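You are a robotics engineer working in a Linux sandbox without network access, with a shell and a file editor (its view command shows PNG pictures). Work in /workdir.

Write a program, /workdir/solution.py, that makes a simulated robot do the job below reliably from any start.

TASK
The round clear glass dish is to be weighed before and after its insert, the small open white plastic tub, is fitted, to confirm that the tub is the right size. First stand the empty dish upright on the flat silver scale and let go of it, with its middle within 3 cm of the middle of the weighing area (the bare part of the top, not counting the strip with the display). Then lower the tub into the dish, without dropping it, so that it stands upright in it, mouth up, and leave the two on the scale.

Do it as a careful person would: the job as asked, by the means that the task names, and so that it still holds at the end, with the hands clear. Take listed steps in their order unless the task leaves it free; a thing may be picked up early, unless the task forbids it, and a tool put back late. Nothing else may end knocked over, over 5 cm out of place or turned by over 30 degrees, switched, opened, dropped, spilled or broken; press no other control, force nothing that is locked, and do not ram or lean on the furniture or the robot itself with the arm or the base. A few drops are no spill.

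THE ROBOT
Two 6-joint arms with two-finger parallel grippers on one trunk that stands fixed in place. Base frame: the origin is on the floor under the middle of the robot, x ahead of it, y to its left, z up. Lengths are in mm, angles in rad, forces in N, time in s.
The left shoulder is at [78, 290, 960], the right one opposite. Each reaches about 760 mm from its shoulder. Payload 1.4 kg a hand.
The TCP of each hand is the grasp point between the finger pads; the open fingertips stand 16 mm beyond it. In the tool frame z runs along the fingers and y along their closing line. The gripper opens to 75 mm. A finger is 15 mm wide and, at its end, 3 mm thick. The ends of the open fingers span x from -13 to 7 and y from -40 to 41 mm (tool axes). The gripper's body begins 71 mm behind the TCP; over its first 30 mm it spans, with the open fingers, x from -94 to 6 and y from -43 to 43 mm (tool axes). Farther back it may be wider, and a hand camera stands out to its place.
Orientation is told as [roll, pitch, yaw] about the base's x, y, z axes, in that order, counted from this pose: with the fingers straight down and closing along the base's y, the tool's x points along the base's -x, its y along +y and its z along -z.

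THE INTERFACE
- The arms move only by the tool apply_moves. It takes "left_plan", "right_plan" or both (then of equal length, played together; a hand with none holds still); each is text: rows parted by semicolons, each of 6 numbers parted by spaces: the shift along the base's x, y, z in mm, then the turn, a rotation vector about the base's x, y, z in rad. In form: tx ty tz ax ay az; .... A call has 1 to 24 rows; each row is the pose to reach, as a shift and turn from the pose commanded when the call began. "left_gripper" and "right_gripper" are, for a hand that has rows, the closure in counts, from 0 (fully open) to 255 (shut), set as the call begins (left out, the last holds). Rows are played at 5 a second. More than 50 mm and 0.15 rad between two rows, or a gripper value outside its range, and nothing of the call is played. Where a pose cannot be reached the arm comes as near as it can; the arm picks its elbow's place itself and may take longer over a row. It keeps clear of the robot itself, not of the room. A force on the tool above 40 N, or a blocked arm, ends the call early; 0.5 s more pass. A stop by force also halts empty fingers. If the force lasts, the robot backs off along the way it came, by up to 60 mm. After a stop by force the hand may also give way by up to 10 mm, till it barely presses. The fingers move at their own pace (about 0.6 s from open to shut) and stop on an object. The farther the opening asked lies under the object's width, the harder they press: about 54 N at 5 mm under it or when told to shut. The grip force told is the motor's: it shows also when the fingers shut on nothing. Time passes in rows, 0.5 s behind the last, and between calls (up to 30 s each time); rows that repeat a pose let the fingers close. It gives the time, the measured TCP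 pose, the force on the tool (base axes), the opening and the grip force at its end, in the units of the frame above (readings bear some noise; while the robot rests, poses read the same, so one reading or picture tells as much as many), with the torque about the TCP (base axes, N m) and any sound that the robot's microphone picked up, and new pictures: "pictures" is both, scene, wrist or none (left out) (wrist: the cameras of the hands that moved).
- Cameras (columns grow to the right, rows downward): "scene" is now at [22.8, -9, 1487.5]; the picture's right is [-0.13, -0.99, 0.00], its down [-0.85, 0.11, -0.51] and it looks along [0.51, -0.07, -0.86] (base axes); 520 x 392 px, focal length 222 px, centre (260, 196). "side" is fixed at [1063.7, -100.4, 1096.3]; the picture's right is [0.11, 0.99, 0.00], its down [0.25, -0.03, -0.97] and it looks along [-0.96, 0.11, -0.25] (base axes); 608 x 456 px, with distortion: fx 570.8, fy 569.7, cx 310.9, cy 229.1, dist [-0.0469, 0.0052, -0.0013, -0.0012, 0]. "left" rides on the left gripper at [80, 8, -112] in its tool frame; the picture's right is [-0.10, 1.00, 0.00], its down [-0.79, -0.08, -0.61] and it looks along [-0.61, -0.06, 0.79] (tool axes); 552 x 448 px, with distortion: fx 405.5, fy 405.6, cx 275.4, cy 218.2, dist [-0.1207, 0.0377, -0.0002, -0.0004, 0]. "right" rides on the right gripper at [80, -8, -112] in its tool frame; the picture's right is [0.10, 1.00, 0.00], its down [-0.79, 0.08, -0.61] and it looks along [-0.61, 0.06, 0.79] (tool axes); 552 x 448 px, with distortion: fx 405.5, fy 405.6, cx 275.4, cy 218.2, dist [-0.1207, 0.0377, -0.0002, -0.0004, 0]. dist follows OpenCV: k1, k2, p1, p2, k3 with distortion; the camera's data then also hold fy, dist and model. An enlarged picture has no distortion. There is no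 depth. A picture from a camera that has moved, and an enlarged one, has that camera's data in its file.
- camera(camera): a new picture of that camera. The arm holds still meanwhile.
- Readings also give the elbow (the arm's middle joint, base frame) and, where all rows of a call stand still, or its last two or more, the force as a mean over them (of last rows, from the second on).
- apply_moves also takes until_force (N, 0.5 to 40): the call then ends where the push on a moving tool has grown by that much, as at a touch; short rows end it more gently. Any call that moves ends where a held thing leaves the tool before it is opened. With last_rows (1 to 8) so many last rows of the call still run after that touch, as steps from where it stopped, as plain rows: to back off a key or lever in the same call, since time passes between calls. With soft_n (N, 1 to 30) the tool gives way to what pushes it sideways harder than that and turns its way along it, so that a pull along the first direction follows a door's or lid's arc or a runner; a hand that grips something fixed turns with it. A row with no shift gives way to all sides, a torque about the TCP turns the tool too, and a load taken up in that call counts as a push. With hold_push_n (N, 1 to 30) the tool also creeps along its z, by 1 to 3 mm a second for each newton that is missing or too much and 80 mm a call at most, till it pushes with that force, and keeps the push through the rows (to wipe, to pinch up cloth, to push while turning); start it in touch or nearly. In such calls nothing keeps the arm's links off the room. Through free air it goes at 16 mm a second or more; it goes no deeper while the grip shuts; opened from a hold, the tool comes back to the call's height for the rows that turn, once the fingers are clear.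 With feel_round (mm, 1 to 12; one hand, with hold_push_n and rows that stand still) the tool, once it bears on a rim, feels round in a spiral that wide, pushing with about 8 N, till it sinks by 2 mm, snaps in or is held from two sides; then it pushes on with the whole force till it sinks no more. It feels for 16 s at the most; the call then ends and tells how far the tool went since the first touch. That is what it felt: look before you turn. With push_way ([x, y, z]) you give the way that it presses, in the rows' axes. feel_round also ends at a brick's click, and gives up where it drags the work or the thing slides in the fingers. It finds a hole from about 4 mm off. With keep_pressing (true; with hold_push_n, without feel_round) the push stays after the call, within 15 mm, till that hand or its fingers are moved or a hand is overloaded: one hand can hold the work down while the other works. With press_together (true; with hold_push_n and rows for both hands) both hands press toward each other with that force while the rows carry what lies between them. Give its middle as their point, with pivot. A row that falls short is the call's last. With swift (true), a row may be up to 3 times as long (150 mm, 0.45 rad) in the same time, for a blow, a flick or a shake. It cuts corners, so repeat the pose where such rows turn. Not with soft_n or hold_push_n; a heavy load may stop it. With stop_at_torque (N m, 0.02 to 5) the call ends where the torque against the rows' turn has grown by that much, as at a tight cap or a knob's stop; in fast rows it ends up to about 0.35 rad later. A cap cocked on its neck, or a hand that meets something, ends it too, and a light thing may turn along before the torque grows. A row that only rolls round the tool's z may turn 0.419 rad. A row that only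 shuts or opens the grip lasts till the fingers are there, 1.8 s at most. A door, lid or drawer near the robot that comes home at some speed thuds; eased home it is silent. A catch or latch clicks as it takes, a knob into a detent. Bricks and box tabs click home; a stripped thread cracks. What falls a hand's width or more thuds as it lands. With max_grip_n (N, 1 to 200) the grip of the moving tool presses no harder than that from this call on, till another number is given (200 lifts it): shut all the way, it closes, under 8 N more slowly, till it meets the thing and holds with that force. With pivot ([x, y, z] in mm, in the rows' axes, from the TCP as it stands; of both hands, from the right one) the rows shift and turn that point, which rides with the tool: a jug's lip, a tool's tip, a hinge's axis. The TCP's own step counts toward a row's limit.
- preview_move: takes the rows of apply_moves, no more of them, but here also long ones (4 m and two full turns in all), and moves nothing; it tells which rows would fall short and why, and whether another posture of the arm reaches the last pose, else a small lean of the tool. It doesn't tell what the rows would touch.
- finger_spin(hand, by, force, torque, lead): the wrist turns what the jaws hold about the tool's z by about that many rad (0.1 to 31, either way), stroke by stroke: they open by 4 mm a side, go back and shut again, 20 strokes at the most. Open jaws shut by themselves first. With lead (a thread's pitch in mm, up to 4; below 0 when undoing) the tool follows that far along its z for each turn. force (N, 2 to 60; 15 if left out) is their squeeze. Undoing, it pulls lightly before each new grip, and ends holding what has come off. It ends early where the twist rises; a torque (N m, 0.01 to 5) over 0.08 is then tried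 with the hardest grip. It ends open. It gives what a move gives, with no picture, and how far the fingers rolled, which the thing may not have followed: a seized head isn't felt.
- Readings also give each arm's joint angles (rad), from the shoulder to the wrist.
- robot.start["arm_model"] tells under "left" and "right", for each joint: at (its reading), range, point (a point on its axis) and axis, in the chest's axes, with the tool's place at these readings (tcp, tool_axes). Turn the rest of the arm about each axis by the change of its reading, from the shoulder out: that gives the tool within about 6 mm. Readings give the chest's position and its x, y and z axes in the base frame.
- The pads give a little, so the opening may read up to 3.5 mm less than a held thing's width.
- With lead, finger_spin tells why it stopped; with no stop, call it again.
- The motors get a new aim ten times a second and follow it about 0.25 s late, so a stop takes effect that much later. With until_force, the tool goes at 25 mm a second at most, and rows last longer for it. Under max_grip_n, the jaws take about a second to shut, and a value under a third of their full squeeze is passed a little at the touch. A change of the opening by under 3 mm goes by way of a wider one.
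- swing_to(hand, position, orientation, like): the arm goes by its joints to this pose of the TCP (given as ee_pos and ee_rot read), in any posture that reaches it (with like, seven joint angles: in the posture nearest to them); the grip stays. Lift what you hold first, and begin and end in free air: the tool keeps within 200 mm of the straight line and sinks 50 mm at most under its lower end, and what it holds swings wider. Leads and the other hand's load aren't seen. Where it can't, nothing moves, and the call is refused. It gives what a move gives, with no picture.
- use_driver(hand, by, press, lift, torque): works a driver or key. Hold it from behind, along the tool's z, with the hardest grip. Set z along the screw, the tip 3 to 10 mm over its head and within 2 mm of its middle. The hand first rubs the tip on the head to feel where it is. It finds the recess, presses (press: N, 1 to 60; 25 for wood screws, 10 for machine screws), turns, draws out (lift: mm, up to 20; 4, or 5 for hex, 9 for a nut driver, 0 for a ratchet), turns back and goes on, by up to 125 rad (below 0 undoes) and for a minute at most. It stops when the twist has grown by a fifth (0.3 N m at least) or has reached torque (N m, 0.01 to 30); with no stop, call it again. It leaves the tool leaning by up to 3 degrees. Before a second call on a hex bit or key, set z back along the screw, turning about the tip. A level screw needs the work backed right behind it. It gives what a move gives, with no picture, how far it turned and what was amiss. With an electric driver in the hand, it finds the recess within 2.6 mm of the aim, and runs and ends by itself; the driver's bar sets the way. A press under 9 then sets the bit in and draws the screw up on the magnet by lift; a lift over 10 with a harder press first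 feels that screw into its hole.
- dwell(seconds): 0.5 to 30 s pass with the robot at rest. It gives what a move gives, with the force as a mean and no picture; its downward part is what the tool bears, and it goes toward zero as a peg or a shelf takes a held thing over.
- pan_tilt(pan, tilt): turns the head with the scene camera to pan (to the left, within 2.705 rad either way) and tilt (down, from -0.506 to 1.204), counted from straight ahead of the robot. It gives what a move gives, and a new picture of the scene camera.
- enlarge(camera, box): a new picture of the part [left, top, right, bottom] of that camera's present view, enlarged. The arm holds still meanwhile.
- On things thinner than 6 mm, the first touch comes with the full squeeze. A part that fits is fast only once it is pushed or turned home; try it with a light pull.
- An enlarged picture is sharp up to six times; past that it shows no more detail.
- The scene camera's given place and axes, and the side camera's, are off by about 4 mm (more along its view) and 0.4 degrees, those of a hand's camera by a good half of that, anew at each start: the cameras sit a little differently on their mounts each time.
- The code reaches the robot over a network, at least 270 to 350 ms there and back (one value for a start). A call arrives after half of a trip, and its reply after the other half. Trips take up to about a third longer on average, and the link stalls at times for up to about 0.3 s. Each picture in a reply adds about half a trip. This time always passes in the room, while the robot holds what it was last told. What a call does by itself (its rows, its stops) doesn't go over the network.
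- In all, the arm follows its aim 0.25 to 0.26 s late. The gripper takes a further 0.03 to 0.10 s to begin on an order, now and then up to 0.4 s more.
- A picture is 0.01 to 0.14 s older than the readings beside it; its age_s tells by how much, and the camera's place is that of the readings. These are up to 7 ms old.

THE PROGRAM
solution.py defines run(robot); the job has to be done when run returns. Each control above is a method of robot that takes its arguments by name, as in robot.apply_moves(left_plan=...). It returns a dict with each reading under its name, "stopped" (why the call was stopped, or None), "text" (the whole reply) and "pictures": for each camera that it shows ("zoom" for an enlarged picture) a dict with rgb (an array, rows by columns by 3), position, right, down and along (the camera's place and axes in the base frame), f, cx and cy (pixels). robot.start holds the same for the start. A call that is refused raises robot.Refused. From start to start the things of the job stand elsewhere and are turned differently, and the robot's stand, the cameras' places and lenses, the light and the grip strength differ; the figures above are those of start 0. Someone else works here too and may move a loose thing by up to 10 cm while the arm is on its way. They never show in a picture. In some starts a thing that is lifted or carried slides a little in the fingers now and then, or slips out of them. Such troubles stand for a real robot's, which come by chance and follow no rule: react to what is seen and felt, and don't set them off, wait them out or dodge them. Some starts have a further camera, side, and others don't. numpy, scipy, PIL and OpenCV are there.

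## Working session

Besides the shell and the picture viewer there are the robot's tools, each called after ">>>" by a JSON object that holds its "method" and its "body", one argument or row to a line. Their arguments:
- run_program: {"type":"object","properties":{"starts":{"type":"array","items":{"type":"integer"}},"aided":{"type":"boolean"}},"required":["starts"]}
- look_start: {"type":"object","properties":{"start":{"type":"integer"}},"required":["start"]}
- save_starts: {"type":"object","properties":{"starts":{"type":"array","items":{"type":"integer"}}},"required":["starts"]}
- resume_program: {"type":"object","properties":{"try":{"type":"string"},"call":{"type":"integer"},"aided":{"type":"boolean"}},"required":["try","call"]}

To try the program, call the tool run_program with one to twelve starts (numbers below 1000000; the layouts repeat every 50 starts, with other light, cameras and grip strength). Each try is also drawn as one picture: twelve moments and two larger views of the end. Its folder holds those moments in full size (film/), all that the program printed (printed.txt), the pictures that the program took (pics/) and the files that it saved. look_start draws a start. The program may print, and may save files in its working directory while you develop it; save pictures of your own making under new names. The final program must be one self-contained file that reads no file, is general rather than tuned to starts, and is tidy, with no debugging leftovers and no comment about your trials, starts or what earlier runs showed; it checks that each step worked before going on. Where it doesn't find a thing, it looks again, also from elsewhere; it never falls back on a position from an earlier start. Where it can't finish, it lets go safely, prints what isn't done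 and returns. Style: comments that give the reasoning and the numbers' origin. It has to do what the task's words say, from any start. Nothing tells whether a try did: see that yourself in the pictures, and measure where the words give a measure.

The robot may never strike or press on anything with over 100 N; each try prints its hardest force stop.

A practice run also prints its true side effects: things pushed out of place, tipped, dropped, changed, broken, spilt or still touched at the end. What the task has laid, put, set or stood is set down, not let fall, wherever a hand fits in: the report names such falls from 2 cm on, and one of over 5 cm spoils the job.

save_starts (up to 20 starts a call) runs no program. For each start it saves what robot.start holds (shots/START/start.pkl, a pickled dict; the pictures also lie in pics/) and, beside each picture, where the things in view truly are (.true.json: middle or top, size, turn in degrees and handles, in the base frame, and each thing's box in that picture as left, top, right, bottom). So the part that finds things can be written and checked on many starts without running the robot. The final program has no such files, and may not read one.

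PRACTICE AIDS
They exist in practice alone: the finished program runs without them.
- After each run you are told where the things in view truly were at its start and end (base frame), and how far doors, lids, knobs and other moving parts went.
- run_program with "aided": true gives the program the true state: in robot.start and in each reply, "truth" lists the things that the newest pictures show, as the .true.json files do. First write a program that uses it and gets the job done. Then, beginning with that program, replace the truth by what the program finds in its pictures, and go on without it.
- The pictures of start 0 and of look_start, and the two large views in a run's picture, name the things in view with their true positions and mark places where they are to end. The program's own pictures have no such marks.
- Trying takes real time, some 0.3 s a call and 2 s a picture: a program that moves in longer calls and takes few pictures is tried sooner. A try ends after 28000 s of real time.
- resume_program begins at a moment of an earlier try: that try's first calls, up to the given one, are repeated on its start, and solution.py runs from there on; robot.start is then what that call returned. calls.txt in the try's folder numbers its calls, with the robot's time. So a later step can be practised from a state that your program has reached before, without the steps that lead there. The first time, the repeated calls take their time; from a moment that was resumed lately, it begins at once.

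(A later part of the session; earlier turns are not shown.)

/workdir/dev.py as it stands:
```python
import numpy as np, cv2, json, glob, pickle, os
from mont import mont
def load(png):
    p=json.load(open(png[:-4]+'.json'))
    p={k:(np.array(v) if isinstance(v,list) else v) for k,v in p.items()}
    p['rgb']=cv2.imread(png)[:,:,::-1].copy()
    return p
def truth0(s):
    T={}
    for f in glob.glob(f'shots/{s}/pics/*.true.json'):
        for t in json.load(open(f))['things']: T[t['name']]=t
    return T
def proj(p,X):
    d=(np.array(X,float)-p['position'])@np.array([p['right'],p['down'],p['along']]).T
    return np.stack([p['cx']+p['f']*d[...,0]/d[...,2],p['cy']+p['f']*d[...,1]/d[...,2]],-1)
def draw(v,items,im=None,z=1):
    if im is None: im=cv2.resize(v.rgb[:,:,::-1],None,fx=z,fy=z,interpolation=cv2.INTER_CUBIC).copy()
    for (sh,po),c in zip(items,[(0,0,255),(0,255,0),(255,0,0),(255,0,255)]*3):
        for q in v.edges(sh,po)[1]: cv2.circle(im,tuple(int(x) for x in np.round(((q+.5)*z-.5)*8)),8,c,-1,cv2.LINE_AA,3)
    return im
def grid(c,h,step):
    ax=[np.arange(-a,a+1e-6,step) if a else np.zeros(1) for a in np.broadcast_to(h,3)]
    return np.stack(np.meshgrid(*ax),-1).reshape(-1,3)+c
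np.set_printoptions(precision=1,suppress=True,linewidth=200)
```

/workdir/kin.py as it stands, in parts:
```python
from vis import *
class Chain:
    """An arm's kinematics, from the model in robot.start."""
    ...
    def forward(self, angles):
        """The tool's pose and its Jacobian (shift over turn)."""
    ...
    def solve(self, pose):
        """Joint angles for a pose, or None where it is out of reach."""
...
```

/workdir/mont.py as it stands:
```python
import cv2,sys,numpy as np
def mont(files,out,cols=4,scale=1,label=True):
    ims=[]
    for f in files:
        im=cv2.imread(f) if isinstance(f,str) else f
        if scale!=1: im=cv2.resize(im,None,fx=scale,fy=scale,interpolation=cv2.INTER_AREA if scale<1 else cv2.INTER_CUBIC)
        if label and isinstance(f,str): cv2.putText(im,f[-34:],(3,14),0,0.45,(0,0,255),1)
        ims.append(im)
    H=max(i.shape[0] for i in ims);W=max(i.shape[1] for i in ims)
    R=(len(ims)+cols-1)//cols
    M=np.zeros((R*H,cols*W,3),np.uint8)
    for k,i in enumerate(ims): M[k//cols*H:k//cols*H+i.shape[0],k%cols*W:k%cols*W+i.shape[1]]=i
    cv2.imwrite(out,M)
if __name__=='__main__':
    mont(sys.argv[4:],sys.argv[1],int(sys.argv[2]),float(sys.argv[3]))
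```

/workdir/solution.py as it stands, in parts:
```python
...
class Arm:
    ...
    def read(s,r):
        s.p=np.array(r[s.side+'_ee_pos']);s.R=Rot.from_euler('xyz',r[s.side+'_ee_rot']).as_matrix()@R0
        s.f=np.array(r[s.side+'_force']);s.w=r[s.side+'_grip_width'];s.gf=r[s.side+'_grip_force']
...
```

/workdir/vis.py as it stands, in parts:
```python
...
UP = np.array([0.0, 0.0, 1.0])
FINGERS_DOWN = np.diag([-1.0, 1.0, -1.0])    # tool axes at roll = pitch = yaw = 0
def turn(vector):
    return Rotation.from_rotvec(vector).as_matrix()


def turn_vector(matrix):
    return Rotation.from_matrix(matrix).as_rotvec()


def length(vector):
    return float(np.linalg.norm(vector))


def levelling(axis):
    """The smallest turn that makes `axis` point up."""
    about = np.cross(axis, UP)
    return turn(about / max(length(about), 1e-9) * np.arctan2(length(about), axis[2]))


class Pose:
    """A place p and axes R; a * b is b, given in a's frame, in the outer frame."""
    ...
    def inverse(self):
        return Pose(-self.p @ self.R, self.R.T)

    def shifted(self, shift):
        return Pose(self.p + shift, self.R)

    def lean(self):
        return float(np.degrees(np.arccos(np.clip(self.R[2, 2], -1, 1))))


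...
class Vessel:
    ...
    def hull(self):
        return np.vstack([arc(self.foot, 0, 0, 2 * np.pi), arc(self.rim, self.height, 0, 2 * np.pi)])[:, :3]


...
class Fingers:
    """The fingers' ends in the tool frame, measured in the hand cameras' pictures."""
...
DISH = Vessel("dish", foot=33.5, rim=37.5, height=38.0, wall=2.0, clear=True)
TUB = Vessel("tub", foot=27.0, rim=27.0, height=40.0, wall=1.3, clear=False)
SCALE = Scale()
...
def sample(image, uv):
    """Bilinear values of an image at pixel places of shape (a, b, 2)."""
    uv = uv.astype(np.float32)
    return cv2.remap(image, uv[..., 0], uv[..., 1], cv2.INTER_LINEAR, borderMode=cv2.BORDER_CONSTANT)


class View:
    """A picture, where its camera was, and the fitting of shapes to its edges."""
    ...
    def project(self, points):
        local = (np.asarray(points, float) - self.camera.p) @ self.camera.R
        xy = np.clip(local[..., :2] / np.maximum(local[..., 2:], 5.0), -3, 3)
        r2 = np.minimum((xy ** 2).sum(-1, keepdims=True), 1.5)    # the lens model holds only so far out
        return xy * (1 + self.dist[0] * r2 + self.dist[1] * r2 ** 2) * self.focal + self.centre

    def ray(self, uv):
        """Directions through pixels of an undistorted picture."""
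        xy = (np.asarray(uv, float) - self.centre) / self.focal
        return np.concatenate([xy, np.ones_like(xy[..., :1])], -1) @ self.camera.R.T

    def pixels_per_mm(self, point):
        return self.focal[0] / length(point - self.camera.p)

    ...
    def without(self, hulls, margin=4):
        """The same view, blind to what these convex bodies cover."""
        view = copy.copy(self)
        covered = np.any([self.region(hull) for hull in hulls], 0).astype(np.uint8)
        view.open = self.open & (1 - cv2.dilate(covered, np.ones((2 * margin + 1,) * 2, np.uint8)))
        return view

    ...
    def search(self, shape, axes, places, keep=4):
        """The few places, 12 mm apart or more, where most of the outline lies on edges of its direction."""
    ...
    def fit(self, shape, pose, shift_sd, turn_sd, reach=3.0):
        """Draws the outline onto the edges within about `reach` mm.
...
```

```bash
cd /workdir; python3 - <<'E'
v=open('vis.py').read();k=open('kin.py').read().replace('from vis import *\n','')
open('main.py','w').write(v+'''
    def locate(self, shape, guess, span, turn_sd, keep=3):
        """The best sighting within `span` mm (by base axis) of a guess."""
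        step = max(2.0, float(np.max(span)) / 15)
        found = self.search(shape, guess.R, grid(guess.p, span, step), keep)
        sightings = [self.fit(shape, pose, np.maximum(span, 2), turn_sd, 1.2 * step) for pose in found]
        return max(sightings, key=merit)


def grid(middle, span, step):
    axes = [np.arange(-(s // step), s // step + 1) * step for s in np.broadcast_to(span, 3)]
    return np.stack(np.meshgrid(*axes), -1).reshape(-1, 3) + middle


def merit(sighting):
    return (sighting.support - 0.3) * sighting.seen


def tiltable(degrees):
    """Freedom to lean but not to spin, which a round thing wouldn't show."""
    return degrees, degrees, 0


def scale_guesses(view):
    """Poses of the large oblongs that are less yellow than the wood around them."""
    # Seen from straight above on a plane 700 mm under the camera, 2 mm to the pixel;
    # an oblong's size there tells how far down it really is.
    eye, size = view.camera.p, 500
    ahead = view.ray(np.array(view.open.shape[::-1]) / 2)
    corner = eye - ahead * 700 / ahead[2] - (size, size, 0)
    x, y = np.meshgrid(np.arange(size), np.arange(size))
    uv = view.project(corner + 2.0 * np.stack([x, y, 0 * x], -1))
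    yellow, inside = sample(cv2.GaussianBlur(view.colour[..., 1], (0, 0), 1), uv), sample(view.open, uv) > 0
    for below in (0.15, 0.25, 0.08):
        mask = (inside & (yellow < np.median(yellow[inside]) - below)).astype(np.uint8)
        cv2.drawContours(mask, cv2.findContours(mask, cv2.RETR_EXTERNAL, cv2.CHAIN_APPROX_SIMPLE)[0], -1, 1, -1)
        mask = cv2.morphologyEx(mask, cv2.MORPH_OPEN, cv2.getStructuringElement(cv2.MORPH_ELLIPSE, (55, 55)))
        for contour in cv2.findContours(mask, cv2.RETR_EXTERNAL, cv2.CHAIN_APPROX_SIMPLE)[0]:
            middle, (w, h), angle = cv2.minAreaRect(contour)
            if 1.1 < max(w, h) / max(min(w, h), 1) < 1.5:
                place = eye + (corner + 2 * np.r_[middle, 0] - eye) * (SCALE.half_length + SCALE.half_width) / (w + h)
                for flip in (0, 180):
                    yield Pose(place, turn(UP * np.radians(angle + 90 * (h > w) + flip)))


class Retry(Exception):
    """A step didn't work; the job goes on from a fresh look at the table."""


class Head:
    """Finds the three things with the scene camera while the arms are parked."""

    def __init__(self, robot):
        self.robot = robot
        self.whole = None

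    def aim(self, pan, tilt):
        self.whole = View(self.robot.pan_tilt(pan=pan, tilt=tilt)["pictures"]["scene"])

    def enlarge(self, uv, half_height):
        size = np.array(self.whole.open.shape[::-1])
        half = size * np.clip(half_height / size[1], 1 / 12, 1 / 2)    # sharp up to six times
        uv = np.clip(uv, half, size - half)
        box = [int(round(value)) for value in (*(uv - half), *(uv + half))]
        return View(self.robot.enlarge(camera="scene", box=box)["pictures"]["zoom"])

    def close_up(self, point, radius):
        return self.enlarge(self.whole.project(point), radius * self.whole.pixels_per_mm(point))

    def find_scale(self):
        for pan, tilt in ((0, 1.0), (0.4, 1.0), (-0.4, 1.0), (0, 0.8), (0, 1.2)):
            self.aim(pan, tilt)
            view = self.enlarge(self.whole.centre, 0.36 * self.whole.focal[0])
            for guess in scale_guesses(view):
                sighting = view.fit(SCALE, guess, 20, (0.4, 0.4, 5), 6)
                if sighting.support > 0.7 and sighting.seen > 0.8:
                    near = self.close_up(sighting.pose.p, 140)
                    # Only the display and the button tell its two ends apart.
                    best = max((near.fit(SCALE, sighting.pose * Pose(np.zeros(3), turn(UP * flip)), 20, (0.4, 0.4, 5))
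                                for flip in (0, np.pi)), key=merit)
                    if best.support > 0.85:
                        return Pose(best.pose.p, levelling(best.pose.R[:, 2]) @ best.pose.R)
        raise Retry("the scale isn't to be seen")

    def find_vessel(self, shape, view, places):
        """The best of the likely places in `view`, each checked in a close-up; None if none holds."""
        rough = sorted((view.fit(shape, pose, (5, 5, 2), tiltable(0.5))
                        for pose in view.search(shape, np.eye(3), places, 6)), key=merit, reverse=True)
        for candidate in rough[:2]:
            if candidate.support > 0.5:
                near = self.close_up(candidate.pose.p, 100)
                sighting = near.fit(shape, candidate.pose, (5, 5, 2), tiltable(0.5), 2)
                if sighting.support > shape.least_support:
                    return Pose(sighting.pose.p)
        return None


# ---------------------------------------------------------------- moving

'''+k+'''

def difference(a, b):
    """Shift and turn that lead from pose b to pose a."""
    return np.r_[a.p - b.p, turn_vector(a.R @ b.R.T)]


def displaced(pose, change):
    return Pose(pose.p + change[:3], turn(change[3:]) @ pose.R)


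def hand_axes(heading, tilt, roll=0.0):
    """Fingers down, leaning out by `tilt` toward `heading`, with the closing line rolled by `roll`."""
    return Rotation.from_euler("yxz", [-tilt, roll, heading]).as_matrix() @ FINGERS_DOWN


class Hand:
    """One arm. Its poses are the readings put right by what its camera has seen."""
    FRICTION = np.array([3, 12, 10, 8, 3, 4]) / 1000    # rad that each joint trails its command by

    def __init__(self, robot, side):
        self.robot, self.side = robot, side
        start = robot.start
        self.chain = Chain(start["arm_model"][side], Pose(start["chest position"], np.transpose(start["chest axes"])))
        self.shoulder = self.chain.points[0]
        self.take_readings(start)
        self.command, self.bias = self.reading, np.zeros(6)
        self.offset, self.twist = np.zeros(3), np.eye(3)
        # The camera sits some millimetres off its told place; the fingertips in its picture show how.
        self.told_mount = self.reading.inverse() * View(start["pictures"][side]).camera
        self.mount = self.told_mount
        self.load = None    # (shape, its pose in the tool frame)

    @property
    def pose(self):
        return Pose(self.reading.p + self.offset, self.reading.R @ self.twist)

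    def as_read(self, pose):
        return Pose(pose.p - self.offset, pose.R @ self.twist.T)

    def heading(self, point):
        return np.arctan2(point[1] - self.shoulder[1], point[0] - self.shoulder[0])

    def reaches(self, pose):
        """Whether the pose is in reach with 20 mm to spare, since a stretched arm can't be steered."""
        heading = self.heading(pose.p)
        spare = 20 * np.array([np.cos(heading), np.sin(heading), 0])
        return all(self.chain.solve(self.as_read(pose).shifted(k * spare)) is not None for k in (1, 0))

    def take_readings(self, reply):
        axes = Rotation.from_euler("xyz", reply[self.side + "_ee_rot"]).as_matrix() @ FINGERS_DOWN
        self.reading = Pose(reply[self.side + "_ee_pos"], axes)
        self.angles = np.array(reply[self.side + "_joint angles"])[self.chain.used]
        self.opening = reply[self.side + "_grip_width"]

    def play(self, poses, opening=None, **options):
        """Sends command poses as rows, split to keep within the limits of a row and of a call."""
        steps, last = [], self.command
        for pose in poses:
            change = difference(pose, last)
            count = int(max(length(change[:3]) / 45, length(change[3:]) / 0.13)) + 1
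            steps += [displaced(last, change * (k + 1) / count) for k in range(count)]
            last = pose
        if opening is not None:
            options[self.side + "_gripper"] = int(round(255 * (1 - opening / FULL_OPENING)))
        for first in range(0, len(steps), 24):
            part = steps[first:first + 24]
            plan = "; ".join(" ".join(f"{value:.4f}" for value in difference(pose, self.command)) for pose in part)
            reply = self.robot.apply_moves(**{self.side + "_plan": plan}, **options)
            self.take_readings(reply)
            self.command = part[-1]
            if reply["stopped"]:
                self.command, self.bias = self.reading, np.zeros(6)
                raise Retry(f"the {self.side} arm stopped: {reply['stopped']}")

    def move(self, target, speed=200.0, within=None, opening=None):
        """Goes straight to `target` at `speed` mm/s; with `within`, corrects till it is that near."""
        goal = self.as_read(target)
        for _ in range(4 if within else 1):
            change = difference(goal, self.reading)
            end = self.chain.solve(goal)
            jacobian = self.chain.forward(self.angles if end is None else end)[1]
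            ways = np.linalg.lstsq(jacobian, change, rcond=None)[0]
            # Lead each joint by its friction, and drop the lead at the end so that the arm doesn't creep on.
            lead = jacobian @ (self.FRICTION * np.tanh(ways / 0.003))
            count = int(max(length(change[:3]) * ROW_TIME ** -1 / speed, length(change[3:]) / 0.11)) + 1
            path = [displaced(self.reading, change * min(1, (k + 1) / count)) for k in range(count + 3)]
            self.play([displaced(pose, lead + self.bias) for pose in path] + [displaced(goal, self.bias)], opening)
            miss = difference(goal, self.reading)
            if not within or length(miss[:3]) < within:
                break
            self.bias = np.clip(self.bias + 0.5 * miss, -self.MOST_BIAS, self.MOST_BIAS)
        return length(miss[:3])

    MOST_BIAS = np.repeat([10, 0.02], 3)

    def grip(self, opening, squeeze=None):
        self.play([self.command] * 6, opening, **({"max_grip_n": squeeze} if squeeze else {}))

    def look(self):
        picture = self.robot.camera(camera=self.side)["pictures"][self.side]
        view = View(picture)
        self.reading = view.camera * self.told_mount.inverse()
        view.camera = self.pose * self.mount
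        return view

    def unhidden(self, view, load=False):
        """The view without the gripper, and without its load if asked."""
        hulls = Fingers(self.opening).hulls()
        if load and self.load:
            hulls.append(self.load[1].at(self.load[0].hull()))
        return view.without([self.pose.at(hull) for hull in hulls])

    def learn_mount(self, view):
        view.camera = self.told_mount
        sighting = view.locate(Fingers(self.opening), Pose(np.zeros(3)), 10, 0)
        if sighting.support > 0.8:
            self.mount = sighting.pose.inverse() * self.told_mount
        view.camera = self.pose * self.mount

    def correct(self, view, true_pose):
        self.offset, self.twist = true_pose.p - self.reading.p, self.reading.R.T @ true_pose.R
        view.camera = self.pose * self.mount

    def park(self):
        """Up and out beside the shoulder, where the arm hides nothing from the head."""
        rest = Pose(self.shoulder + (200, 30 * np.sign(self.shoulder[1]), 80), FINGERS_DOWN)
        if length(rest.p - self.pose.p) > 30:
            if self.pose.p[2] < rest.p[2] - 90:
                back = self.shoulder - self.pose.p
                self.move(self.pose.shifted(UP * 45), speed=60)
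                self.move(self.pose.shifted(UP * 70 + back * 40 / length(back)))
            self.move(rest, opening=FULL_OPENING)


FULL_OPENING = 75.0
ROW_TIME = 0.2
DISH.least_support, TUB.least_support = 0.6, 0.8
DISH_FLOOR = 4.0
CLEARANCE = 12.0


# ---------------------------------------------------------------- the job

class Grasp(namedtuple("Grasp", "hand shape tilt side")):
    """The tub is held across its top. The dish is as wide as the open hand, so its
    wall is pinched, on the left (side 1) or on the right (side -1)."""

    def at(self, place):
        """The tool's pose for the vessel standing at `place`."""
        heading = self.hand.heading(place)
        if self.side:
            depth = 17
            taper = (DISH.rim - DISH.foot) / DISH.height
            axes = hand_axes(heading, self.tilt, -self.side * taper)
            aside = self.side * (DISH.rim - DISH.wall / 2 - taper * depth)
        else:
            depth, axes, aside = 14, hand_axes(heading, self.tilt), 0
        tip = place + turn(UP * heading) @ (-4, aside, self.shape.height - depth)
        return Pose(tip - axes @ (5, 0, 15), axes)    # that corner of the leaning finger is its lowest

    @property
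    def opening(self):
        return 34.0 if self.side else FULL_OPENING


class Job:
    def __init__(self, robot):
        self.head = Head(robot)
        self.hands = [Hand(robot, "right"), Hand(robot, "left")]
        self.scale = self.dish = self.tub = None

    @property
    def pan(self):
        return self.scale.at(SCALE.pan)

    def off_scale(self, points):
        """How far points lie outside the scale, seen from above."""
        local = abs(self.scale.inverse().at(points)[..., :2]) - (SCALE.half_length, SCALE.half_width)
        return np.linalg.norm(np.maximum(local, 0), axis=-1)

    def grounded(self, points):
        """The points put down on the scale or the table, whichever is under them."""
        points = np.array(points, float)
        points[..., 2] = self.scale.p[2] - SCALE.height * (self.off_scale(points) > 0)
        return points

    def survey(self):
        for hand in self.hands:
            hand.park()
        self.dish = self.tub = None
        self.scale = self.head.find_scale()
        for aside in (0, 250, -250):
            middle = self.scale.p + (50, aside, 0)
            view = self.head.close_up(middle, 260)
            places = self.grounded(grid(middle, (280, 340, 0), 2.5))
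            self.tub = self.tub or self.head.find_vessel(TUB, view, places)
            self.dish = self.dish or self.head.find_vessel(DISH, view, places)
            if self.dish and self.tub:
                return
        raise Retry("the dish or the tub isn't to be seen")

    def sight_scale(self, hand):
        """Looks at the scale from above to learn how the hand and its camera truly stand."""
        heading = hand.heading(self.scale.p)
        stand = self.scale.p + turn(UP * heading) @ (-140, 0, 170)
        hand.move(Pose(stand, hand_axes(heading, np.radians(10))), opening=FULL_OPENING)
        view = hand.look()
        hand.learn_mount(view)
        sighting = hand.unhidden(view).locate(SCALE, self.scale, (60, 60, 40), 5)
        sighting = hand.unhidden(view).fit(SCALE, sighting.pose, 20, 5, 4)
        if sighting.support < 0.85 or sighting.seen < 0.5:
            raise Retry("the hand doesn't see the scale")
        hand.correct(view, self.scale * sighting.pose.inverse() * hand.pose)

    def resight_scale(self, hand, view):
        """Follows the hand's error as it changes with posture, by the part of the scale in view."""
        sighting = hand.unhidden(view, load=True).fit(SCALE, self.scale, 5, 0.7, 5)
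        if sighting.support > 0.8 and sighting.seen > 0.25:
            hand.correct(view, self.scale * sighting.pose.inverse() * hand.pose)

    def choose(self, shape, start, ends, tilts):
        """The most upright grasp that reaches from `start` to one of `ends`, and that end."""
        other = self.tub if shape is DISH else self.dish
        for tilt in np.radians(tilts):
            for end in ends:
                for side in (-1, 1) if shape is DISH else (0,):
                    for hand in self.hands:
                        grasp = Grasp(hand, shape, tilt, side)
                        if all(hand.reaches(grasp.at(place)) for place in (start, end, end + UP * 50)):
                            return grasp, end
        return None, None

    def pick(self, grasp, thing):
        hand, shape = grasp.hand, grasp.shape
        self.sight_scale(hand)
        # Come in along the camera's line of sight and look again at each stage: the thing may be moved.
        for height, span in ((90, 30), (50, 12), (28, 8), (0, 6)):
            back = turn(UP * hand.heading(thing.p)) @ (-0.6 * height, 0, height)
            miss = hand.move(grasp.at(thing.p).shifted(back), speed=200 if height > 60 else 50,
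                             within=None if height > 40 else 2, opening=grasp.opening)
            view = hand.look()
            sighting = hand.unhidden(view).locate(shape, thing, span, tiltable(1))
            if sighting.support < shape.least_support or sighting.seen < 0.6:
                raise Retry(f"the {shape.name} isn't where it was")
            thing = Pose(sighting.pose.at(shape.middle) - shape.middle)
        if length(grasp.at(thing.p).p - hand.pose.p) > 7:
            raise Retry(f"the fingers didn't get round the {shape.name}")
        hand.load = shape, hand.pose.inverse() * thing
        hand.grip(0, 30)
        self.check_load(hand)
        hand.move(hand.pose.shifted(UP * CLEARANCE), speed=40)
        self.check_load(hand)

    def check_load(self, hand):
        """Sees how the held thing sits in the fingers now."""
        shape, held = hand.load
        view = hand.look()
        sighting = hand.unhidden(view).locate(shape, hand.pose * held, 10, tiltable(6))
        if sighting.support < shape.least_support:
            raise Retry(f"the {shape.name} isn't in the hand")
        hand.load = shape, hand.pose.inverse() * sighting.pose
        return view

    def bring(self, hand, place, **options):
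        """Moves the held thing upright, with the middle of its foot at `place`."""
        held = hand.load[1]
        axes = levelling((hand.pose * held).R[:, 2]) @ hand.pose.R
        axes = turn(UP * (hand.heading(place) - np.arctan2(-axes[0, 1], axes[1, 1]))) @ axes
        return hand.move(Pose(place - axes @ held.p, axes), **options)

    def carry(self, hand, place):
        """Takes the held thing to just above `place`, clear of whatever lies on the way."""
        shape, held = hand.load
        start = hand.pose.at(held.p)
        way = np.linspace(start, place, 40)
        other, other_shape = (self.tub, TUB) if shape is DISH else (self.dish, DISH)
        level = place[2]
        if self.off_scale(way).min() < shape.rim + 10:
            level = max(level, self.scale.p[2])
        if np.linalg.norm((way - other.p)[:, :2], axis=1).min() < DISH.rim + TUB.rim + 8:
            level = max(level, other.p[2] + other_shape.height)
        level += CLEARANCE
        if start[2] < level - 4:
            self.bring(hand, np.r_[start[:2], level], speed=60, within=4)
        self.bring(hand, np.r_[place[:2], level], speed=100, within=4)
        return self.check_load(hand)

    def set_down(self, hand, place):
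        shape = hand.load[0]
        self.bring(hand, place + UP * 3, speed=30, within=2)
        self.check_load(hand)
        self.bring(hand, place - UP * 3, speed=15)
        self.check_load(hand)
        hand.grip(22 if shape is DISH else 2 * TUB.rim + 5)
        hand.load = None
        hand.move(hand.pose.shifted(UP * 25), speed=30)

    def place_dish(self):
        grasp, _ = self.choose(DISH, self.dish.p, [self.pan], (15, 20, 25, 30, 35))
        self.pick(grasp, self.dish)
        self.resight_scale(grasp.hand, self.carry(grasp.hand, self.pan))
        self.set_down(grasp.hand, self.pan)

    def insert_tub(self):
        grasp, _ = self.choose(TUB, self.tub.p, [self.dish.p], (10, 15, 20, 25, 30, 35, 40))
        hand = grasp.hand
        self.pick(grasp, self.tub)
        beside = self.dish.p + turn(UP * hand.heading(self.dish.p)) @ (-20, 75, 0)
        view = self.carry(hand, beside)
        for height in (DISH.height + CLEARANCE, DISH.height + 5, 22, None):
            self.resight_scale(hand, view)
            sighting = hand.unhidden(view, load=True).locate(DISH, self.dish, (8, 8, 2), tiltable(0.5))
            self.dish = Pose(sighting.pose.p)
            if height == DISH.height + CLEARANCE:
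                view = self.carry(hand, self.dish.p)
            elif height:
                self.bring(hand, self.dish.p + UP * height, speed=30, within=1.5)
                view = self.check_load(hand)
        self.set_down(hand, self.dish.p + UP * DISH_FLOOR)

    def work(self):
        for _ in range(6):
            try:
                self.survey()
                if length((self.dish.p - self.pan)[:2]) > 22:
                    self.place_dish()
                elif length((self.tub.p - self.dish.p)[:2]) > 10:
                    self.insert_tub()
                    self.survey()
                    return
                else:
                    return
            except Retry as trouble:
                print(trouble)
                if "to be seen" in str(trouble): return
                for hand in self.hands:
                    if hand.load:
                        hand.grip(34 if hand.load[0] is DISH else 75)
                        hand.load = None


def run(robot):
    Job(robot).work()
''')
E
rm vis.py kin.py
cat > wrap.py <<'E'


# ======== development wrapper
import pickle as _pk, sys as _sys, traceback as _tb
_L={'pics':[],'fits':[],'calls':[]};_T={};_J=[]
np.set_printoptions(precision=1,suppress=True,linewidth=250)
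def _say(*a):
    with open('out.txt','a') as f: print(*a,file=f)
def _tr(n):
    t=_T.get(n); return '' if not t else '%s/%d'%(np.array(t['centre']).astype(int),t['tilt'])
def _where():
    f=_sys._getframe(2);o=[]
    while f:
        if isinstance(f.f_locals.get('self'),(Job,Head)) and f.f_code.co_name[0]!='<' and f.f_code.co_name!='work': o.append(f.f_code.co_name)
        f=f.f_back
    return '<'.join(o[:2])
class _Proxy:
    def __init__(s,r):
        s._r=r;s.start=r.start;s.Refused=r.Refused
        for t in r.start.get('truth') or []: _T[t['name']]=t
    def __getattr__(s,n):
        def call(**k):
            r=getattr(s._r,n)(**k)
            for t in r.get('truth') or []: _T[t['name']]=t
            for c,p in r.get('pictures',{}).items():
                p['id']=len(_L['pics'])
                _L['pics'].append(dict(p,rgb=cv2.imencode('.png',p['rgb'])[1],cam=c,truth={n:_T.get(n) for n in('rinsing dish','red lidded tub','parts scale')}))
            _L['calls'].append((n,k,{a:b for a,b in r.items() if a not in('pictures','truth')}))
            if r.get('stopped') or 'sound' in r['text'] or 'heard' in r['text']: _say('!!',len(_L['calls']),r.get('stopped'),[l for l in r['text'].split('\n') if not l.startswith(('left','right','chest','head'))])
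            return r
        return call
def _patch(c,n):
    def d(g):
        o=getattr(c,n);setattr(c,n,lambda *a,**k:g(o,*a,**k))
    return d
@_patch(View,'__init__')
def _(o,s,p,*a): o(s,p,*a);s.id=p.get('id',-1)
@_patch(Job,'__init__')
def _(o,s,*a): o(s,*a);_J.append(s)
@_patch(Retry,'__init__')
def _(o,s,*a): o(s,*a);_say('!! RETRY',len(_L['calls']),*a)
_D=[0]
def _seen(o,s,shape,pose,*a,**k):
    _D[0]+=1
    try: r=o(s,shape,pose,*a,**k)
    finally: _D[0]-=1
    if _D[0]: return r
    name=getattr(shape,'name','fingers');w=_where();err=None;j=_J[0]
    t=_T.get({'dish':'rinsing dish','tub':'red lidded tub'}.get(name))
    if t and j.scale is not None and 'parts scale' in _T: err=j.scale.inverse().at(r.pose.at(shape.middle))-(np.array(t['centre'])-_T['parts scale']['centre']-[0,0,9.3])
    if name=='scale': err=np.r_[r.pose.p-pose.p,np.degrees(turn_vector(r.pose.R@pose.R.T))]
    _L['fits'].append(dict(id=s.id,name=name,where=w,fn=o.__name__,args=a,guess=(pose.p,pose.R),pose=(r.pose.p,r.pose.R),cam=(s.camera.p,s.camera.R),open=cv2.imencode('.png',s.open)[1],support=r.support,seen=r.seen,err=err,call=len(_L['calls']),scale=j.scale and (j.scale.p,j.scale.R)))
    _say('   p%d'%s.id,w,name,r.pose.p,'lean %.1f sup %.2f seen %.2f'%(r.pose.lean(),r.support,r.seen),'' if err is None else 'err %s'%err,t['tilt'] if t else '')
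    return r
_patch(View,'fit')(_seen);_patch(View,'locate')(_seen)
@_patch(Hand,'move')
def _(o,s,t,*a,**k):
    n=len(_L['calls']);r=o(s,t,*a,**k)
    _say('c%d'%len(_L['calls']),s.side[0],_where(),'x%d'%(len(_L['calls'])-n),t.p.round(),'miss',s.pose.p-t.p,'w',s.opening,'F',_L['calls'][-1][2][s.side+'_force'][2],_tr('rinsing dish'),_tr('red lidded tub'));return r
@_patch(Hand,'grip')
def _(o,s,*a,**k):
    r=o(s,*a,**k);_say('c%d'%len(_L['calls']),s.side[0],'GRIP',a,s.opening,_L['calls'][-1][2][s.side+'_grip_force'],_tr('rinsing dish'),_tr('red lidded tub'));return r
_run=run
def run(robot):
    try: _run(_Proxy(robot))
    except Exception: _say(_tb.format_exc());raise
    finally: _pk.dump(_L,open('log.pkl','wb'))
E
cat >> dev.py <<'E'
def runlog(d):
    return pickle.load(open(d+'/log.pkl','rb'))
def fitview(L,f):
    import main
    p=dict(L['pics'][f['id']]);p['rgb']=cv2.imdecode(p['rgb'],1)
    v=main.View(p);v.camera=main.Pose(*f['cam']);v.open=cv2.imdecode(f['open'],0);return v
E
cat > show.py <<'E'
# show.py cols scale run:pic,pic ...   (pictures with the last fit of each shape)
from dev import *
from main import *
import sys
S={'dish':DISH,'tub':TUB,'scale':SCALE};ims=[];z=float(sys.argv[2])
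for a in sys.argv[3:]:
    d,ids=a.split(':');L=runlog('runs/'+d)
    for i in map(int,ids.split(',')):
        im=cv2.resize(cv2.imdecode(L['pics'][i]['rgb'],1)[:,:,::-1],None,fx=z,fy=z,interpolation=cv2.INTER_CUBIC if z>1 else cv2.INTER_AREA)
        F={}
        for f in L['fits']:
            if f['id']==i and f['name'] in S and f['support']>F.get(f['name'],{'support':-1})['support']: F[f['name']]=f
        if not os.environ.get('RAW'):
            for f in F.values(): draw(fitview(L,f),[(S[f['name']],Pose(*f['pose']))],im,z)
        if L['pics'][i]['cam'] in('left','right'): im=im[:int(330*z)][::-1,::-1].copy()
        cv2.putText(im,f'{d}:{i}',(3,14),0,.5,(255,0,0),1);ims.append(im)
mont(ims,'v/a.png',int(sys.argv[1]))
E
cat main.py wrap.py > solution.py; python3 -c "import solution"
```

```text
(no output)
```

>>> {"method": "run_program", "body": {
  "starts": [3],
  "aided": true
}}

```text
start 3: the program ran to its end; ended at 152 s after 94 calls; force stops 0; side effects: dish is still touched; picture: runs/004_start3/film.png
truly, at the start (base frame, mm): rinsing dish middle [342.0, 68.0, 771.0], turned -63.0 degrees; parts scale pan top [438.0, -160.0, 769.0], turned -90.0 degrees; red lidded tub middle [478.0, 33.0, 771.0], turned -35.0 degrees; parts scale tare button middle [334.0, -215.0, 771.0], slid to -0.0 (shut 0.0, open 2.0); parts scale middle [420.0, -160.0, 760.0], turned -90.0 degrees; wad of old tape middle [500.0, 170.0, 775.0]; bottle cap middle [610.0, -300.0, 881.0], turned -90.0 degrees; isopropyl alcohol bottle middle [610.0, -300.0, 818.0], turned -90.0 degrees; upper cabinet drawer middle [484.0, -191.0, 631.0], slid to 0.0 (shut 0.0, open 360.0); blue microfibre cloth middle [620.0, 212.0, 773.0], its own corners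 [[540.0, 282.0, 773.0], [550.0, 132.0, 773.0], [699.0, 143.0, 773.0], [690.0, 293.0, 773.0]], 100% lying open; white job ticket middle [650.0, -170.0, 752.0], its own corners [[617.0, -122.0, 752.0], [624.0, -222.0, 752.0], [683.0, -218.0, 752.0], [677.0, -118.0, 752.0]], 100% lying open; wad of old tape middle [519.0, 439.0, 775.0]
truly, at the end (base frame, mm): rinsing dish middle [256.0, -324.0, 980.0], turned -115.0 degrees; parts scale pan top [438.0, -160.0, 769.0], turned -90.0 degrees; red lidded tub middle [254.0, -324.0, 985.0], turned -75.0 degrees; parts scale tare button middle [334.0, -215.0, 771.0], slid to -0.0 (shut 0.0, open 2.0); parts scale middle [420.0, -160.0, 760.0], turned -90.0 degrees; wad of old tape middle [519.0, 439.0, 775.0]; wad of old tape middle [500.0, 170.0, 775.0]; bottle cap middle [610.0, -300.0, 881.0], turned -90.0 degrees; isopropyl alcohol bottle middle [610.0, -300.0, 818.0], turned -90.0 degrees; blue microfibre cloth middle [620.0, 212.0, 773.0], its own corners [[540.0, 282.0, 773.0], [550.0, 132.0, 773.0], [699.0, 143.0, 773.0], [690.0, 293.0, 773.0]], 100% lying open
truly, parts that move: parts scale tare button slides from 0 (shut) to 2 (open) mm: -0 at the start, -0 to -0 on the way, -0 at the end; upper cabinet drawer slides from 0 (shut) to 360 (open) mm: 0 at the start, 0 to 0 on the way, 0 at the end; lower cabinet drawer slides from 0 (shut) to 360 (open) mm: 0 at the start, 0 to 0 on the way, 0 at the end
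the dish or the tub isn't to be seen
```

```bash
cd /workdir; cat runs/004_start3/out.txt | sed 's/\.0\b//g; s/  */ /g' | grep -v 'find_vessel.*sup 0.[0-4]' | cut -c1-150 | head -120
```

```text
c1 r survey x1 [ 260. -330. 999.] miss [-0.9 -0.3 0.9] w 75.1 F 1.8 [342 68 771]/0 [478 33 771]/0
c2 l survey x1 [260. 330. 999.] miss [-0.6 0.3 -1.7] w 75 F -1.1 [342 68 771]/0 [478 33 771]/0
 p1 find_scale<survey scale [ 421.4 -163.2 763.5] lean 0.4 sup 0.77 seen 1.00 err [ 2.4 -0.8 -2.2 0.1 -0.4 0.3] 
 p2 find_scale<survey scale [ 421.8 -163.2 763.1] lean 0.4 sup 0.68 seen 1.00 err [ 0.4 -0. -0.4 -0. 0. 0. ] 
 p2 find_scale<survey scale [ 421.3 -163.1 763.3] lean 0.6 sup 0.99 seen 1.00 err [-0.1 0. -0.1 0.1 -0.2 0. ] 
 p3 find_vessel<survey tub [479.4 32.2 743.9] lean 0.4 sup 0.98 seen 1.00 err [ 1.4 2.1 -1.2] 0
 p3 find_vessel<survey tub [470.5 31.7 745. ] lean 0 sup 0.83 seen 1.00 err [-7.5 1.5 -0. ] 0
 p3 find_vessel<survey tub [670.6 -0.6 745.2] lean 0.1 sup 0.51 seen 1.00 err [192.4 -32. 0.1] 0
 p3 find_vessel<survey tub [328.8 64.6 745. ] lean 0.1 sup 0.58 seen 1.00 err [-149. 35.3 -0. ] 0
 p3 find_vessel<survey tub [457.4 32. 746.2] lean 0 sup 0.85 seen 1.00 err [-20.7 1.9 1.1] 0
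 p3 find_vessel<survey tub [ 600.2 -299.2 745.1] lean 0.3 sup 0.72 seen 1.00 err [ 120.1 -330.1 0.1] 0
 p4 find_vessel<survey tub [478. 32.3 746.9] lean 0.2 sup 0.99 seen 1.00 err [-0.1 2.1 1.9] 0
 p3 find_vessel<survey dish [341.2 67.2 748. ] lean 0.4 sup 0.97 seen 1.00 err [-0.7 2.8 2. ] 0
 p3 find_vessel<survey dish [677. -9.3 745.2] lean 0.1 sup 0.91 seen 1.00 err [334.7 -75.8 -0.8] 0
 p3 find_vessel<survey dish [679.5 6.1 745.2] lean 0.2 sup 0.92 seen 1.00 err [337.2 -60.4 -0.8] 0
 p3 find_vessel<survey dish [667.7 8.8 745.5] lean 0.2 sup 0.86 seen 1.00 err [325.5 -57.6 -0.5] 0
 p3 find_vessel<survey dish [ 751. -385.3 745.7] lean 0.1 sup 0.79 seen 1.00 err [ 406.2 -452.2 -0.3] 0
 p3 find_vessel<survey dish [ 659.5 -332.4 745.7] lean 0.2 sup 0.66 seen 1.00 err [ 315.1 -398.9 -0.4] 0
 p5 find_vessel<survey dish [338.2 66.5 755.2] lean 1.1 sup 0.98 seen 1.00 err [-4. 2.1 9.1] 0
c9 r sight_scale<pick x1 [ 290. -213. 933.] miss [-0.7 0.3 0.8] w 75.1 F -1.1 [342 68 771]/0 [478 33 771]/0
 p6 sight_scale<pick fingers [-2.3 0.5 -0.2] lean 0 sup 1.00 seen 1.00 
 p6 sight_scale<pick scale [ 427.2 -151.2 776.7] lean 4.3 sup 0.99 seen 0.85 err [ 5.9 11.9 13.4 3.7 -2.2 -3.4] 
 p6 sight_scale<pick scale [ 427.2 -151.2 776.7] lean 4.3 sup 0.99 seen 0.85 err [ 0. 0. -0. 0. -0. -0.] 
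c11 r pick<place_dish x1 [333. -1. 882.] miss [1.3 3.8 2.5] w 33.8 F 1.3 [342 68 771]/0 [478 33 771]/0
 p7 pick<place_dish dish [336.4 70.8 754.4] lean 1.9 sup 0.95 seen 0.96 err [-5.6 5.9 8.3] 0
c13 r pick<place_dish x1 [346. 22. 841.] miss [-1.2 0.3 0.4] w 33.8 F -0.4 [342 68 771]/0 [478 33 771]/0
 p8 pick<place_dish dish [336. 70.5 754.2] lean 1.5 sup 0.95 seen 0.94 err [-5.9 5.7 8.2] 0
c15 r pick<place_dish x1 [353. 32. 819.] miss [-1.5 -0.5 0.9] w 33.8 F -0.1 [342 68 771]/0 [478 33 771]/0
 p9 pick<place_dish dish [335.7 71.3 755.2] lean 2.3 sup 0.95 seen 0.93 err [-6.3 6.2 9.1] 0
c20 r pick<place_dish x4 [363. 46. 792.] miss [ 0.5 0. -1.2] w 33.8 F 1.1 [342 68 771]/0 [478 33 771]/0
 p10 pick<place_dish dish [336.4 70.2 754.7] lean 1.6 sup 0.87 seen 0.91 err [-5.5 5.4 8.7] 0
c22 r GRIP (0, 30) 4.6 29.2 [342 68 771]/1 [478 33 771]/0
 p11 check_load<pick dish [335.6 74.7 752.1] lean 2.8 sup 0.94 seen 0.74 err [-6.1 9.5 6. ] 1
c24 r pick<place_dish x1 [362. 45. 803.] miss [ 0.2 -0.4 -0.7] w 4.6 F 0 [342 68 782]/1 [478 33 771]/0
 p12 check_load<pick dish [336.4 74.8 762.5] lean 2 sup 0.93 seen 0.74 err [-5.3 9.6 5.4] 1
c26 r bring<carry x1 [363. 47. 816.] miss [-0. -2.6 2.4] w 4.6 F -0.3 [343 67 798]/2 [478 33 771]/0
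c27 r bring<carry x1 [ 446. -200. 816.] miss [-0.4 0.2 -3.7] w 4.6 F -2.3 [ 435 -161 794]/3 [478 33 771]/0
 p13 check_load<carry dish [ 438.5 -162.8 771.2] lean 0 sup 0.94 seen 0.74 err [2.6 1.3 2.2] 3
 p13 resight_scale<place_dish scale [ 423.9 -164.8 767.1] lean 0.5 sup 0.99 seen 0.21 err [ 2.6 -1.6 3.7 -0.5 -0.1 0.1] 
c29 r bring<set_down x1 [ 446. -200. 807.] miss [0.2 0.3 0.5] w 4.6 F -1.3 [ 435 -160 790]/2 [478 33 771]/0
 p14 check_load<set_down dish [ 439.3 -162.8 766.6] lean 0 sup 0.94 seen 0.74 err [3.1 0.2 1.6] 2
c31 r bring<set_down x1 [ 446. -200. 801.] miss [2.8 0.8 5.4] w 4.7 F 1.1 [ 438 -159 789]/1 [478 33 771]/0
 p15 check_load<set_down dish [ 442.7 -161.5 765.8] lean 0 sup 0.96 seen 0.75 err [3.2 0.2 1.7] 1
c33 r GRIP (22,) 22.5 0.1 [ 438 -159 789]/0 [478 33 771]/0
c34 r set_down<place_dish x1 [ 449. -200. 831.] miss [ 0. -0.7 1.4] w 22.5 F -0.8 [ 438 -159 789]/0 [478 33 771]/0
c35 r survey x1 [ 449. -200. 877.] miss [1.6 0.6 1.3] w 22.5 F 0.5 [ 438 -159 789]/0 [478 33 771]/0
c36 r survey x1 [ 412. -209. 957.] miss [1.7 1. 2.8] w 22.5 F -2.3 [ 438 -159 789]/0 [478 33 771]/0
c37 r survey x1 [ 260. -330. 999.] miss [-2.4 1.2 4.5] w 75 F 1.6 [ 438 -159 789]/0 [478 33 771]/0
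 p17 find_scale<survey scale [ 421.5 -163.2 763.3] lean 0.4 sup 0.81 seen 1.00 err [ 2.5 -0.9 -2.3 0. -0.4 0.3] 
 p18 find_scale<survey scale [ 421.8 -163.2 763.1] lean 0.4 sup 0.70 seen 1.00 err [ 0.3 0. -0.2 0. 0. 0.1] 
 p18 find_scale<survey scale [ 421.3 -163.2 763.3] lean 0.6 sup 0.99 seen 1.00 err [-0.2 0. -0. 0.1 -0.2 0.1] 
 p19 find_vessel<survey tub [479.2 32.1 744. ] lean 0.3 sup 0.98 seen 1.00 err [ 1.3 1.9 -1. ] 0
 p19 find_vessel<survey tub [470.3 32. 745.2] lean 0.1 sup 0.83 seen 1.00 err [-7.8 1.8 0.2] 0
 p19 find_vessel<survey tub [670.8 -0.6 745.1] lean 0.1 sup 0.51 seen 1.00 err [192.5 -32. 0.1] 0
 p19 find_vessel<survey tub [457.3 32.1 746.2] lean 0.1 sup 0.85 seen 1.00 err [-20.8 2.1 1.2] 0
 p19 find_vessel<survey tub [ 599.9 -299. 745.1] lean 0.3 sup 0.72 seen 1.00 err [ 119.9 -330. 0.1] 0
 p19 find_vessel<survey tub [ 613.1 -301.7 746.3] lean 0.1 sup 0.71 seen 1.00 err [ 133. -332.8 1.3] 0
 p20 find_vessel<survey tub [477.9 32.3 747. ] lean 0.2 sup 0.99 seen 1.00 err [-0.1 2.1 2. ] 0
 p19 find_vessel<survey dish [ 439.9 -161.7 765.3] lean 0.5 sup 0.97 seen 1.00 err [0.5 0.4 1.3] 0
 p19 find_vessel<survey dish [676.9 -9.3 745.2] lean 0.1 sup 0.91 seen 1.00 err [238.6 151.2 -18.8] 0
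 p19 find_vessel<survey dish [677.6 7.8 745.4] lean 0.1 sup 0.92 seen 1.00 err [239.3 168.3 -18.6] 0
 p19 find_vessel<survey dish [ 659.5 -332.4 745.6] lean 0.2 sup 0.67 seen 1.00 err [ 219.1 -171.9 -18.4] 0
 p19 find_vessel<survey dish [ 739.5 -379.9 744.1] lean 0 sup 0.80 seen 1.00 err [ 298.8 -219.8 -19.9] 0
 p19 find_vessel<survey dish [ 751.7 -385.8 745.4] lean 0.2 sup 0.79 seen 1.00 err [ 310.9 -225.7 -18.6] 0
 p21 find_vessel<survey dish [ 436.2 -160.3 771.6] lean 1.5 sup 0.98 seen 1.00 err [-3.5 2.1 7.6] 0
c44 r sight_scale<pick x1 [ 290. -213. 933.] miss [-0.3 -1.4 2.6] w 75 F -1.3 [ 438 -159 789]/0 [478 33 771]/0
 p22 sight_scale<pick fingers [-2.2 0.5 -0.1] lean 0 sup 1.00 seen 1.00 
 p22 sight_scale<pick scale [ 421. -161.9 764.9] lean 0.2 sup 0.99 seen 0.89 err [-0.3 1.2 1.6 0.1 0.2 0.3] 
 p22 sight_scale<pick scale [ 421. -161.9 764.9] lean 0.2 sup 0.99 seen 0.89 err [-0. -0. 0. 0. 0. 0.] 
c46 r pick<insert_tub x1 [433. -3. 879.] miss [ 4.5 -1. 4.5] w 75 F -1.3 [ 438 -159 789]/0 [478 33 771]/0
 p23 pick<insert_tub tub [474.7 34.1 748.8] lean 0.8 sup 0.98 seen 1.00 err [-3. 4. 3.8] 0
c48 r pick<insert_tub x1 [449. 13. 841.] miss [ 3.2 -0.5 5.8] w 75 F 0.4 [ 438 -159 789]/0 [478 33 771]/0
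 p24 pick<insert_tub tub [475.5 35.1 748.5] lean 0.3 sup 0.98 seen 1.00 err [-2.5 4.8 3.5] 0
c51 r pick<insert_tub x2 [460. 23. 818.] miss [ 0.3 -0.7 0.7] w 75 F -0.9 [ 438 -159 789]/0 [478 33 771]/0
 p25 pick<insert_tub tub [475.9 35.5 749.2] lean 0.5 sup 0.98 seen 1.00 err [-2.2 5.1 4.2] 0
c53 r pick<insert_tub x1 [473. 33. 791.] miss [-0.4 -1.3 -0. ] w 75 F -0.3 [ 438 -159 789]/0 [478 33 771]/0
 p26 pick<insert_tub tub [476.3 35.6 749.3] lean 0.6 sup 0.94 seen 1.00 err [-1.7 5.2 4.3] 0
c55 r GRIP (0, 30) 52.5 26.5 [ 438 -159 789]/0 [478 33 772]/0
 p27 check_load<pick tub [476.7 35.1 749.3] lean 0 sup 0.93 seen 0.70 err [-1.4 4.8 3.3] 0
c57 r pick<insert_tub x1 [474. 32. 803.] miss [-1.8 -2.5 -6. ] w 52.5 F -0.2 [ 438 -159 789]/0 [476 31 777]/1
 p28 check_load<pick tub [475.8 33.1 754.5] lean 0 sup 0.94 seen 0.70 err [-0.3 4.9 3.5] 1
c60 r bring<carry x2 [472. 30. 826.] miss [0.1 0.7 1.8] w 52.5 F 0.2 [ 438 -159 789]/0 [477 32 808]/1
c61 r bring<carry x1 [387. -99. 826.] miss [ 0.9 0.2 -0.4] w 52.5 F 0.2 [ 438 -159 789]/0 [391 -96 808]/1
 p29 check_load<carry tub [395.6 -93.5 781.2] lean 0 sup 0.94 seen 0.72 err [ 3.3 5.4 -0.8] 1
 p29 resight_scale<insert_tub scale [ 421.1 -160.4 765.7] lean 0.1 sup 0.99 seen 0.13 err [-0.2 2.8 2.4 -0. -0.1 0.1] 
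 p29 insert_tub dish [ 437.4 -159.8 767.3] lean 0.5 sup 0.84 seen 0.79 err [-2.1 2.2 3.3] 0
c63 r bring<carry x1 [389. -97. 862.] miss [ 1. -0.3 2.1] w 52.5 F 0.1 [ 438 -159 789]/0 [394 -96 847]/2
c64 r bring<carry x1 [ 431. -163. 862.] miss [1.5 0.5 1.8] w 52.5 F -0.6 [ 438 -159 789]/0 [ 433 -158 847]/3
 p30 check_load<carry tub [ 434.5 -161.6 822.1] lean 0 sup 0.99 seen 0.70 err [ 0.9 -0.1 1.1] 3
 p30 resight_scale<insert_tub scale [ 422.1 -164. 764.6] lean 0.2 sup 0.99 seen 0.26 err [ 0.8 -0.9 1.3 -0.2 0.1 -0. ] 
 p30 insert_tub dish [ 438.6 -162.1 766.1] lean 1.2 sup 0.90 seen 0.78 err [-1.1 -0.2 2.1] 0
c69 r bring<insert_tub x4 [ 435. -163. 851.] miss [-2.2 -0.7 -0.2] w 52.5 F -1.2 [ 438 -159 789]/0 [ 434 -160 834]/1
 p31 check_load<insert_tub tub [ 436.4 -162.9 808.9] lean 0 sup 1.00 seen 0.69 err [1.2 0.2 0.9] 1
 p31 resight_scale<insert_tub scale [ 421.9 -163.4 764.2] lean 0.1 sup 0.99 seen 0.25 err [ 0.6 -0.2 0.9 -0.1 0. -0.1] 
 p31 insert_tub dish [ 438.2 -162.6 765.5] lean 0.8 sup 0.87 seen 0.79 err [-1.3 -0.6 1.5] 0
c71 r bring<insert_tub x1 [ 435. -164. 829.] miss [-0.6 0.3 -0.4] w 52.5 F -0.9 [ 438 -159 789]/0 [ 436 -159 813]/1
 p32 check_load<insert_tub tub [ 437.7 -161.9 786.9] lean 0 sup 0.99 seen 0.69 err [ 0.5 0.1 -0.1] 1
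 p32 resight_scale<insert_tub scale [ 421.4 -162.8 763.7] lean 0 sup 0.98 seen 0.25 err [ 0.1 0.4 0.4 -0. -0. 0. ] 
 p32 insert_tub dish [ 438.4 -162.2 765.9] lean 0.7 sup 0.91 seen 0.64 err [-1.2 -0.1 1.9] 0
c73 r bring<set_down x1 [ 435. -163. 815.] miss [-1.8 -0.6 0.8] w 52.5 F -1.8 [ 438 -159 789]/0 [ 435 -160 800]/1
 p33 check_load<set_down tub [ 436.9 -163.1 773.1] lean 0 sup 0.97 seen 0.69 err [ 0.6 -0.1 -0.8] 1
c75 r bring<set_down x1 [ 435. -163. 809.] miss [-0.6 -1. 0.4] w 52.5 F -0.7 [ 439 -159 789]/0 [ 436 -160 794]/1
 p34 check_load<set_down tub [ 437.5 -163. 767.3] lean 0 sup 0.98 seen 0.69 err [ 0.2 0. -0.6] 1
c77 r GRIP (59,) 57.4 0.1 [ 439 -159 789]/0 [ 436 -160 794]/0
c78 r set_down<insert_tub x1 [ 434. -164. 834.] miss [-1.4 0. -1.1] w 57.4 F -1.1 [ 437 -160 812]/0 [ 435 -161 817]/0
c79 r survey x1 [ 433. -164. 878.] miss [ 0.1 -0.6 -0.3] w 57.4 F -2 [ 437 -160 857]/1 [ 435 -161 862]/1
c80 r survey x1 [ 396. -178. 956.] miss [ 0.4 -2.3 -0.3] w 57.4 F -1.8 [ 401 -175 935]/1 [ 398 -176 940]/1
c81 r survey x1 [ 260. -330. 999.] miss [ 0.3 -2.9 -0.3] w 58.1 F -2.7 [ 256 -324 980]/14 [ 254 -324 985]/14
 p36 find_scale<survey scale [ 421.4 -163.1 763.5] lean 0.4 sup 0.77 seen 1.00 err [ 2.4 -0.8 -2.1 0. -0.4 0.3] 
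 p37 find_scale<survey scale [ 421.8 -163.2 763. ] lean 0.4 sup 0.68 seen 1.00 err [ 0.4 -0. -0.5 -0. 0. 0. ] 
 p37 find_scale<survey scale [ 421.3 -163.1 763.3] lean 0.6 sup 0.99 seen 1.00 err [-0.1 0. -0.2 0.1 -0.2 0. ] 
 p38 find_vessel<survey tub [670.9 -0.5 745. ] lean 0.1 sup 0.51 seen 1.00 err [ 416.6 325. -214. ] 14
 p38 find_vessel<survey tub [ 600. -299.1 745. ] lean 0.3 sup 0.72 seen 1.00 err [ 343.9 27. -214. ] 14
 p38 find_vessel<survey tub [ 613.2 -301.6 746.3] lean 0.1 sup 0.70 seen 1.00 err [ 357. 24.2 -212.8] 14
 p38 find_vessel<survey tub [ 630.2 -310. 745.7] lean 0.1 sup 0.60 seen 1.00 err [ 374. 15.8 -213.3] 14
 p38 find_vessel<survey tub [598.3 109.9 745. ] lean 0.3 sup 0.55 seen 1.00 err [ 344.7 435.7 -214. ] 14
 p38 find_vessel<survey tub [ 670.8 -335. 745.1] lean 0 sup 0.60 seen 1.00 err [ 414.4 -9.4 -213.9] 14
 p39 find_vessel<survey tub [ 600.8 -298.8 745.5] lean 0.5 sup 0.62 seen 1.00 err [ 344.8 27.2 -213.5] 14
 p40 find_vessel<survey tub [ 611.6 -300.4 747. ] lean 0.3 sup 0.60 seen 1.00 err [ 355.5 25.6 -212. ] 14
 p38 find_vessel<survey dish [676.9 -9.3 745.3] lean 0.1 sup 0.91 seen 1.00 err [ 420.5 316.2 -209.8] 14
```

```bash
cd /workdir; python3 show.py 3 1.1 004_start3:5,21,9,13,30,33
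```

```text
(no output)
```

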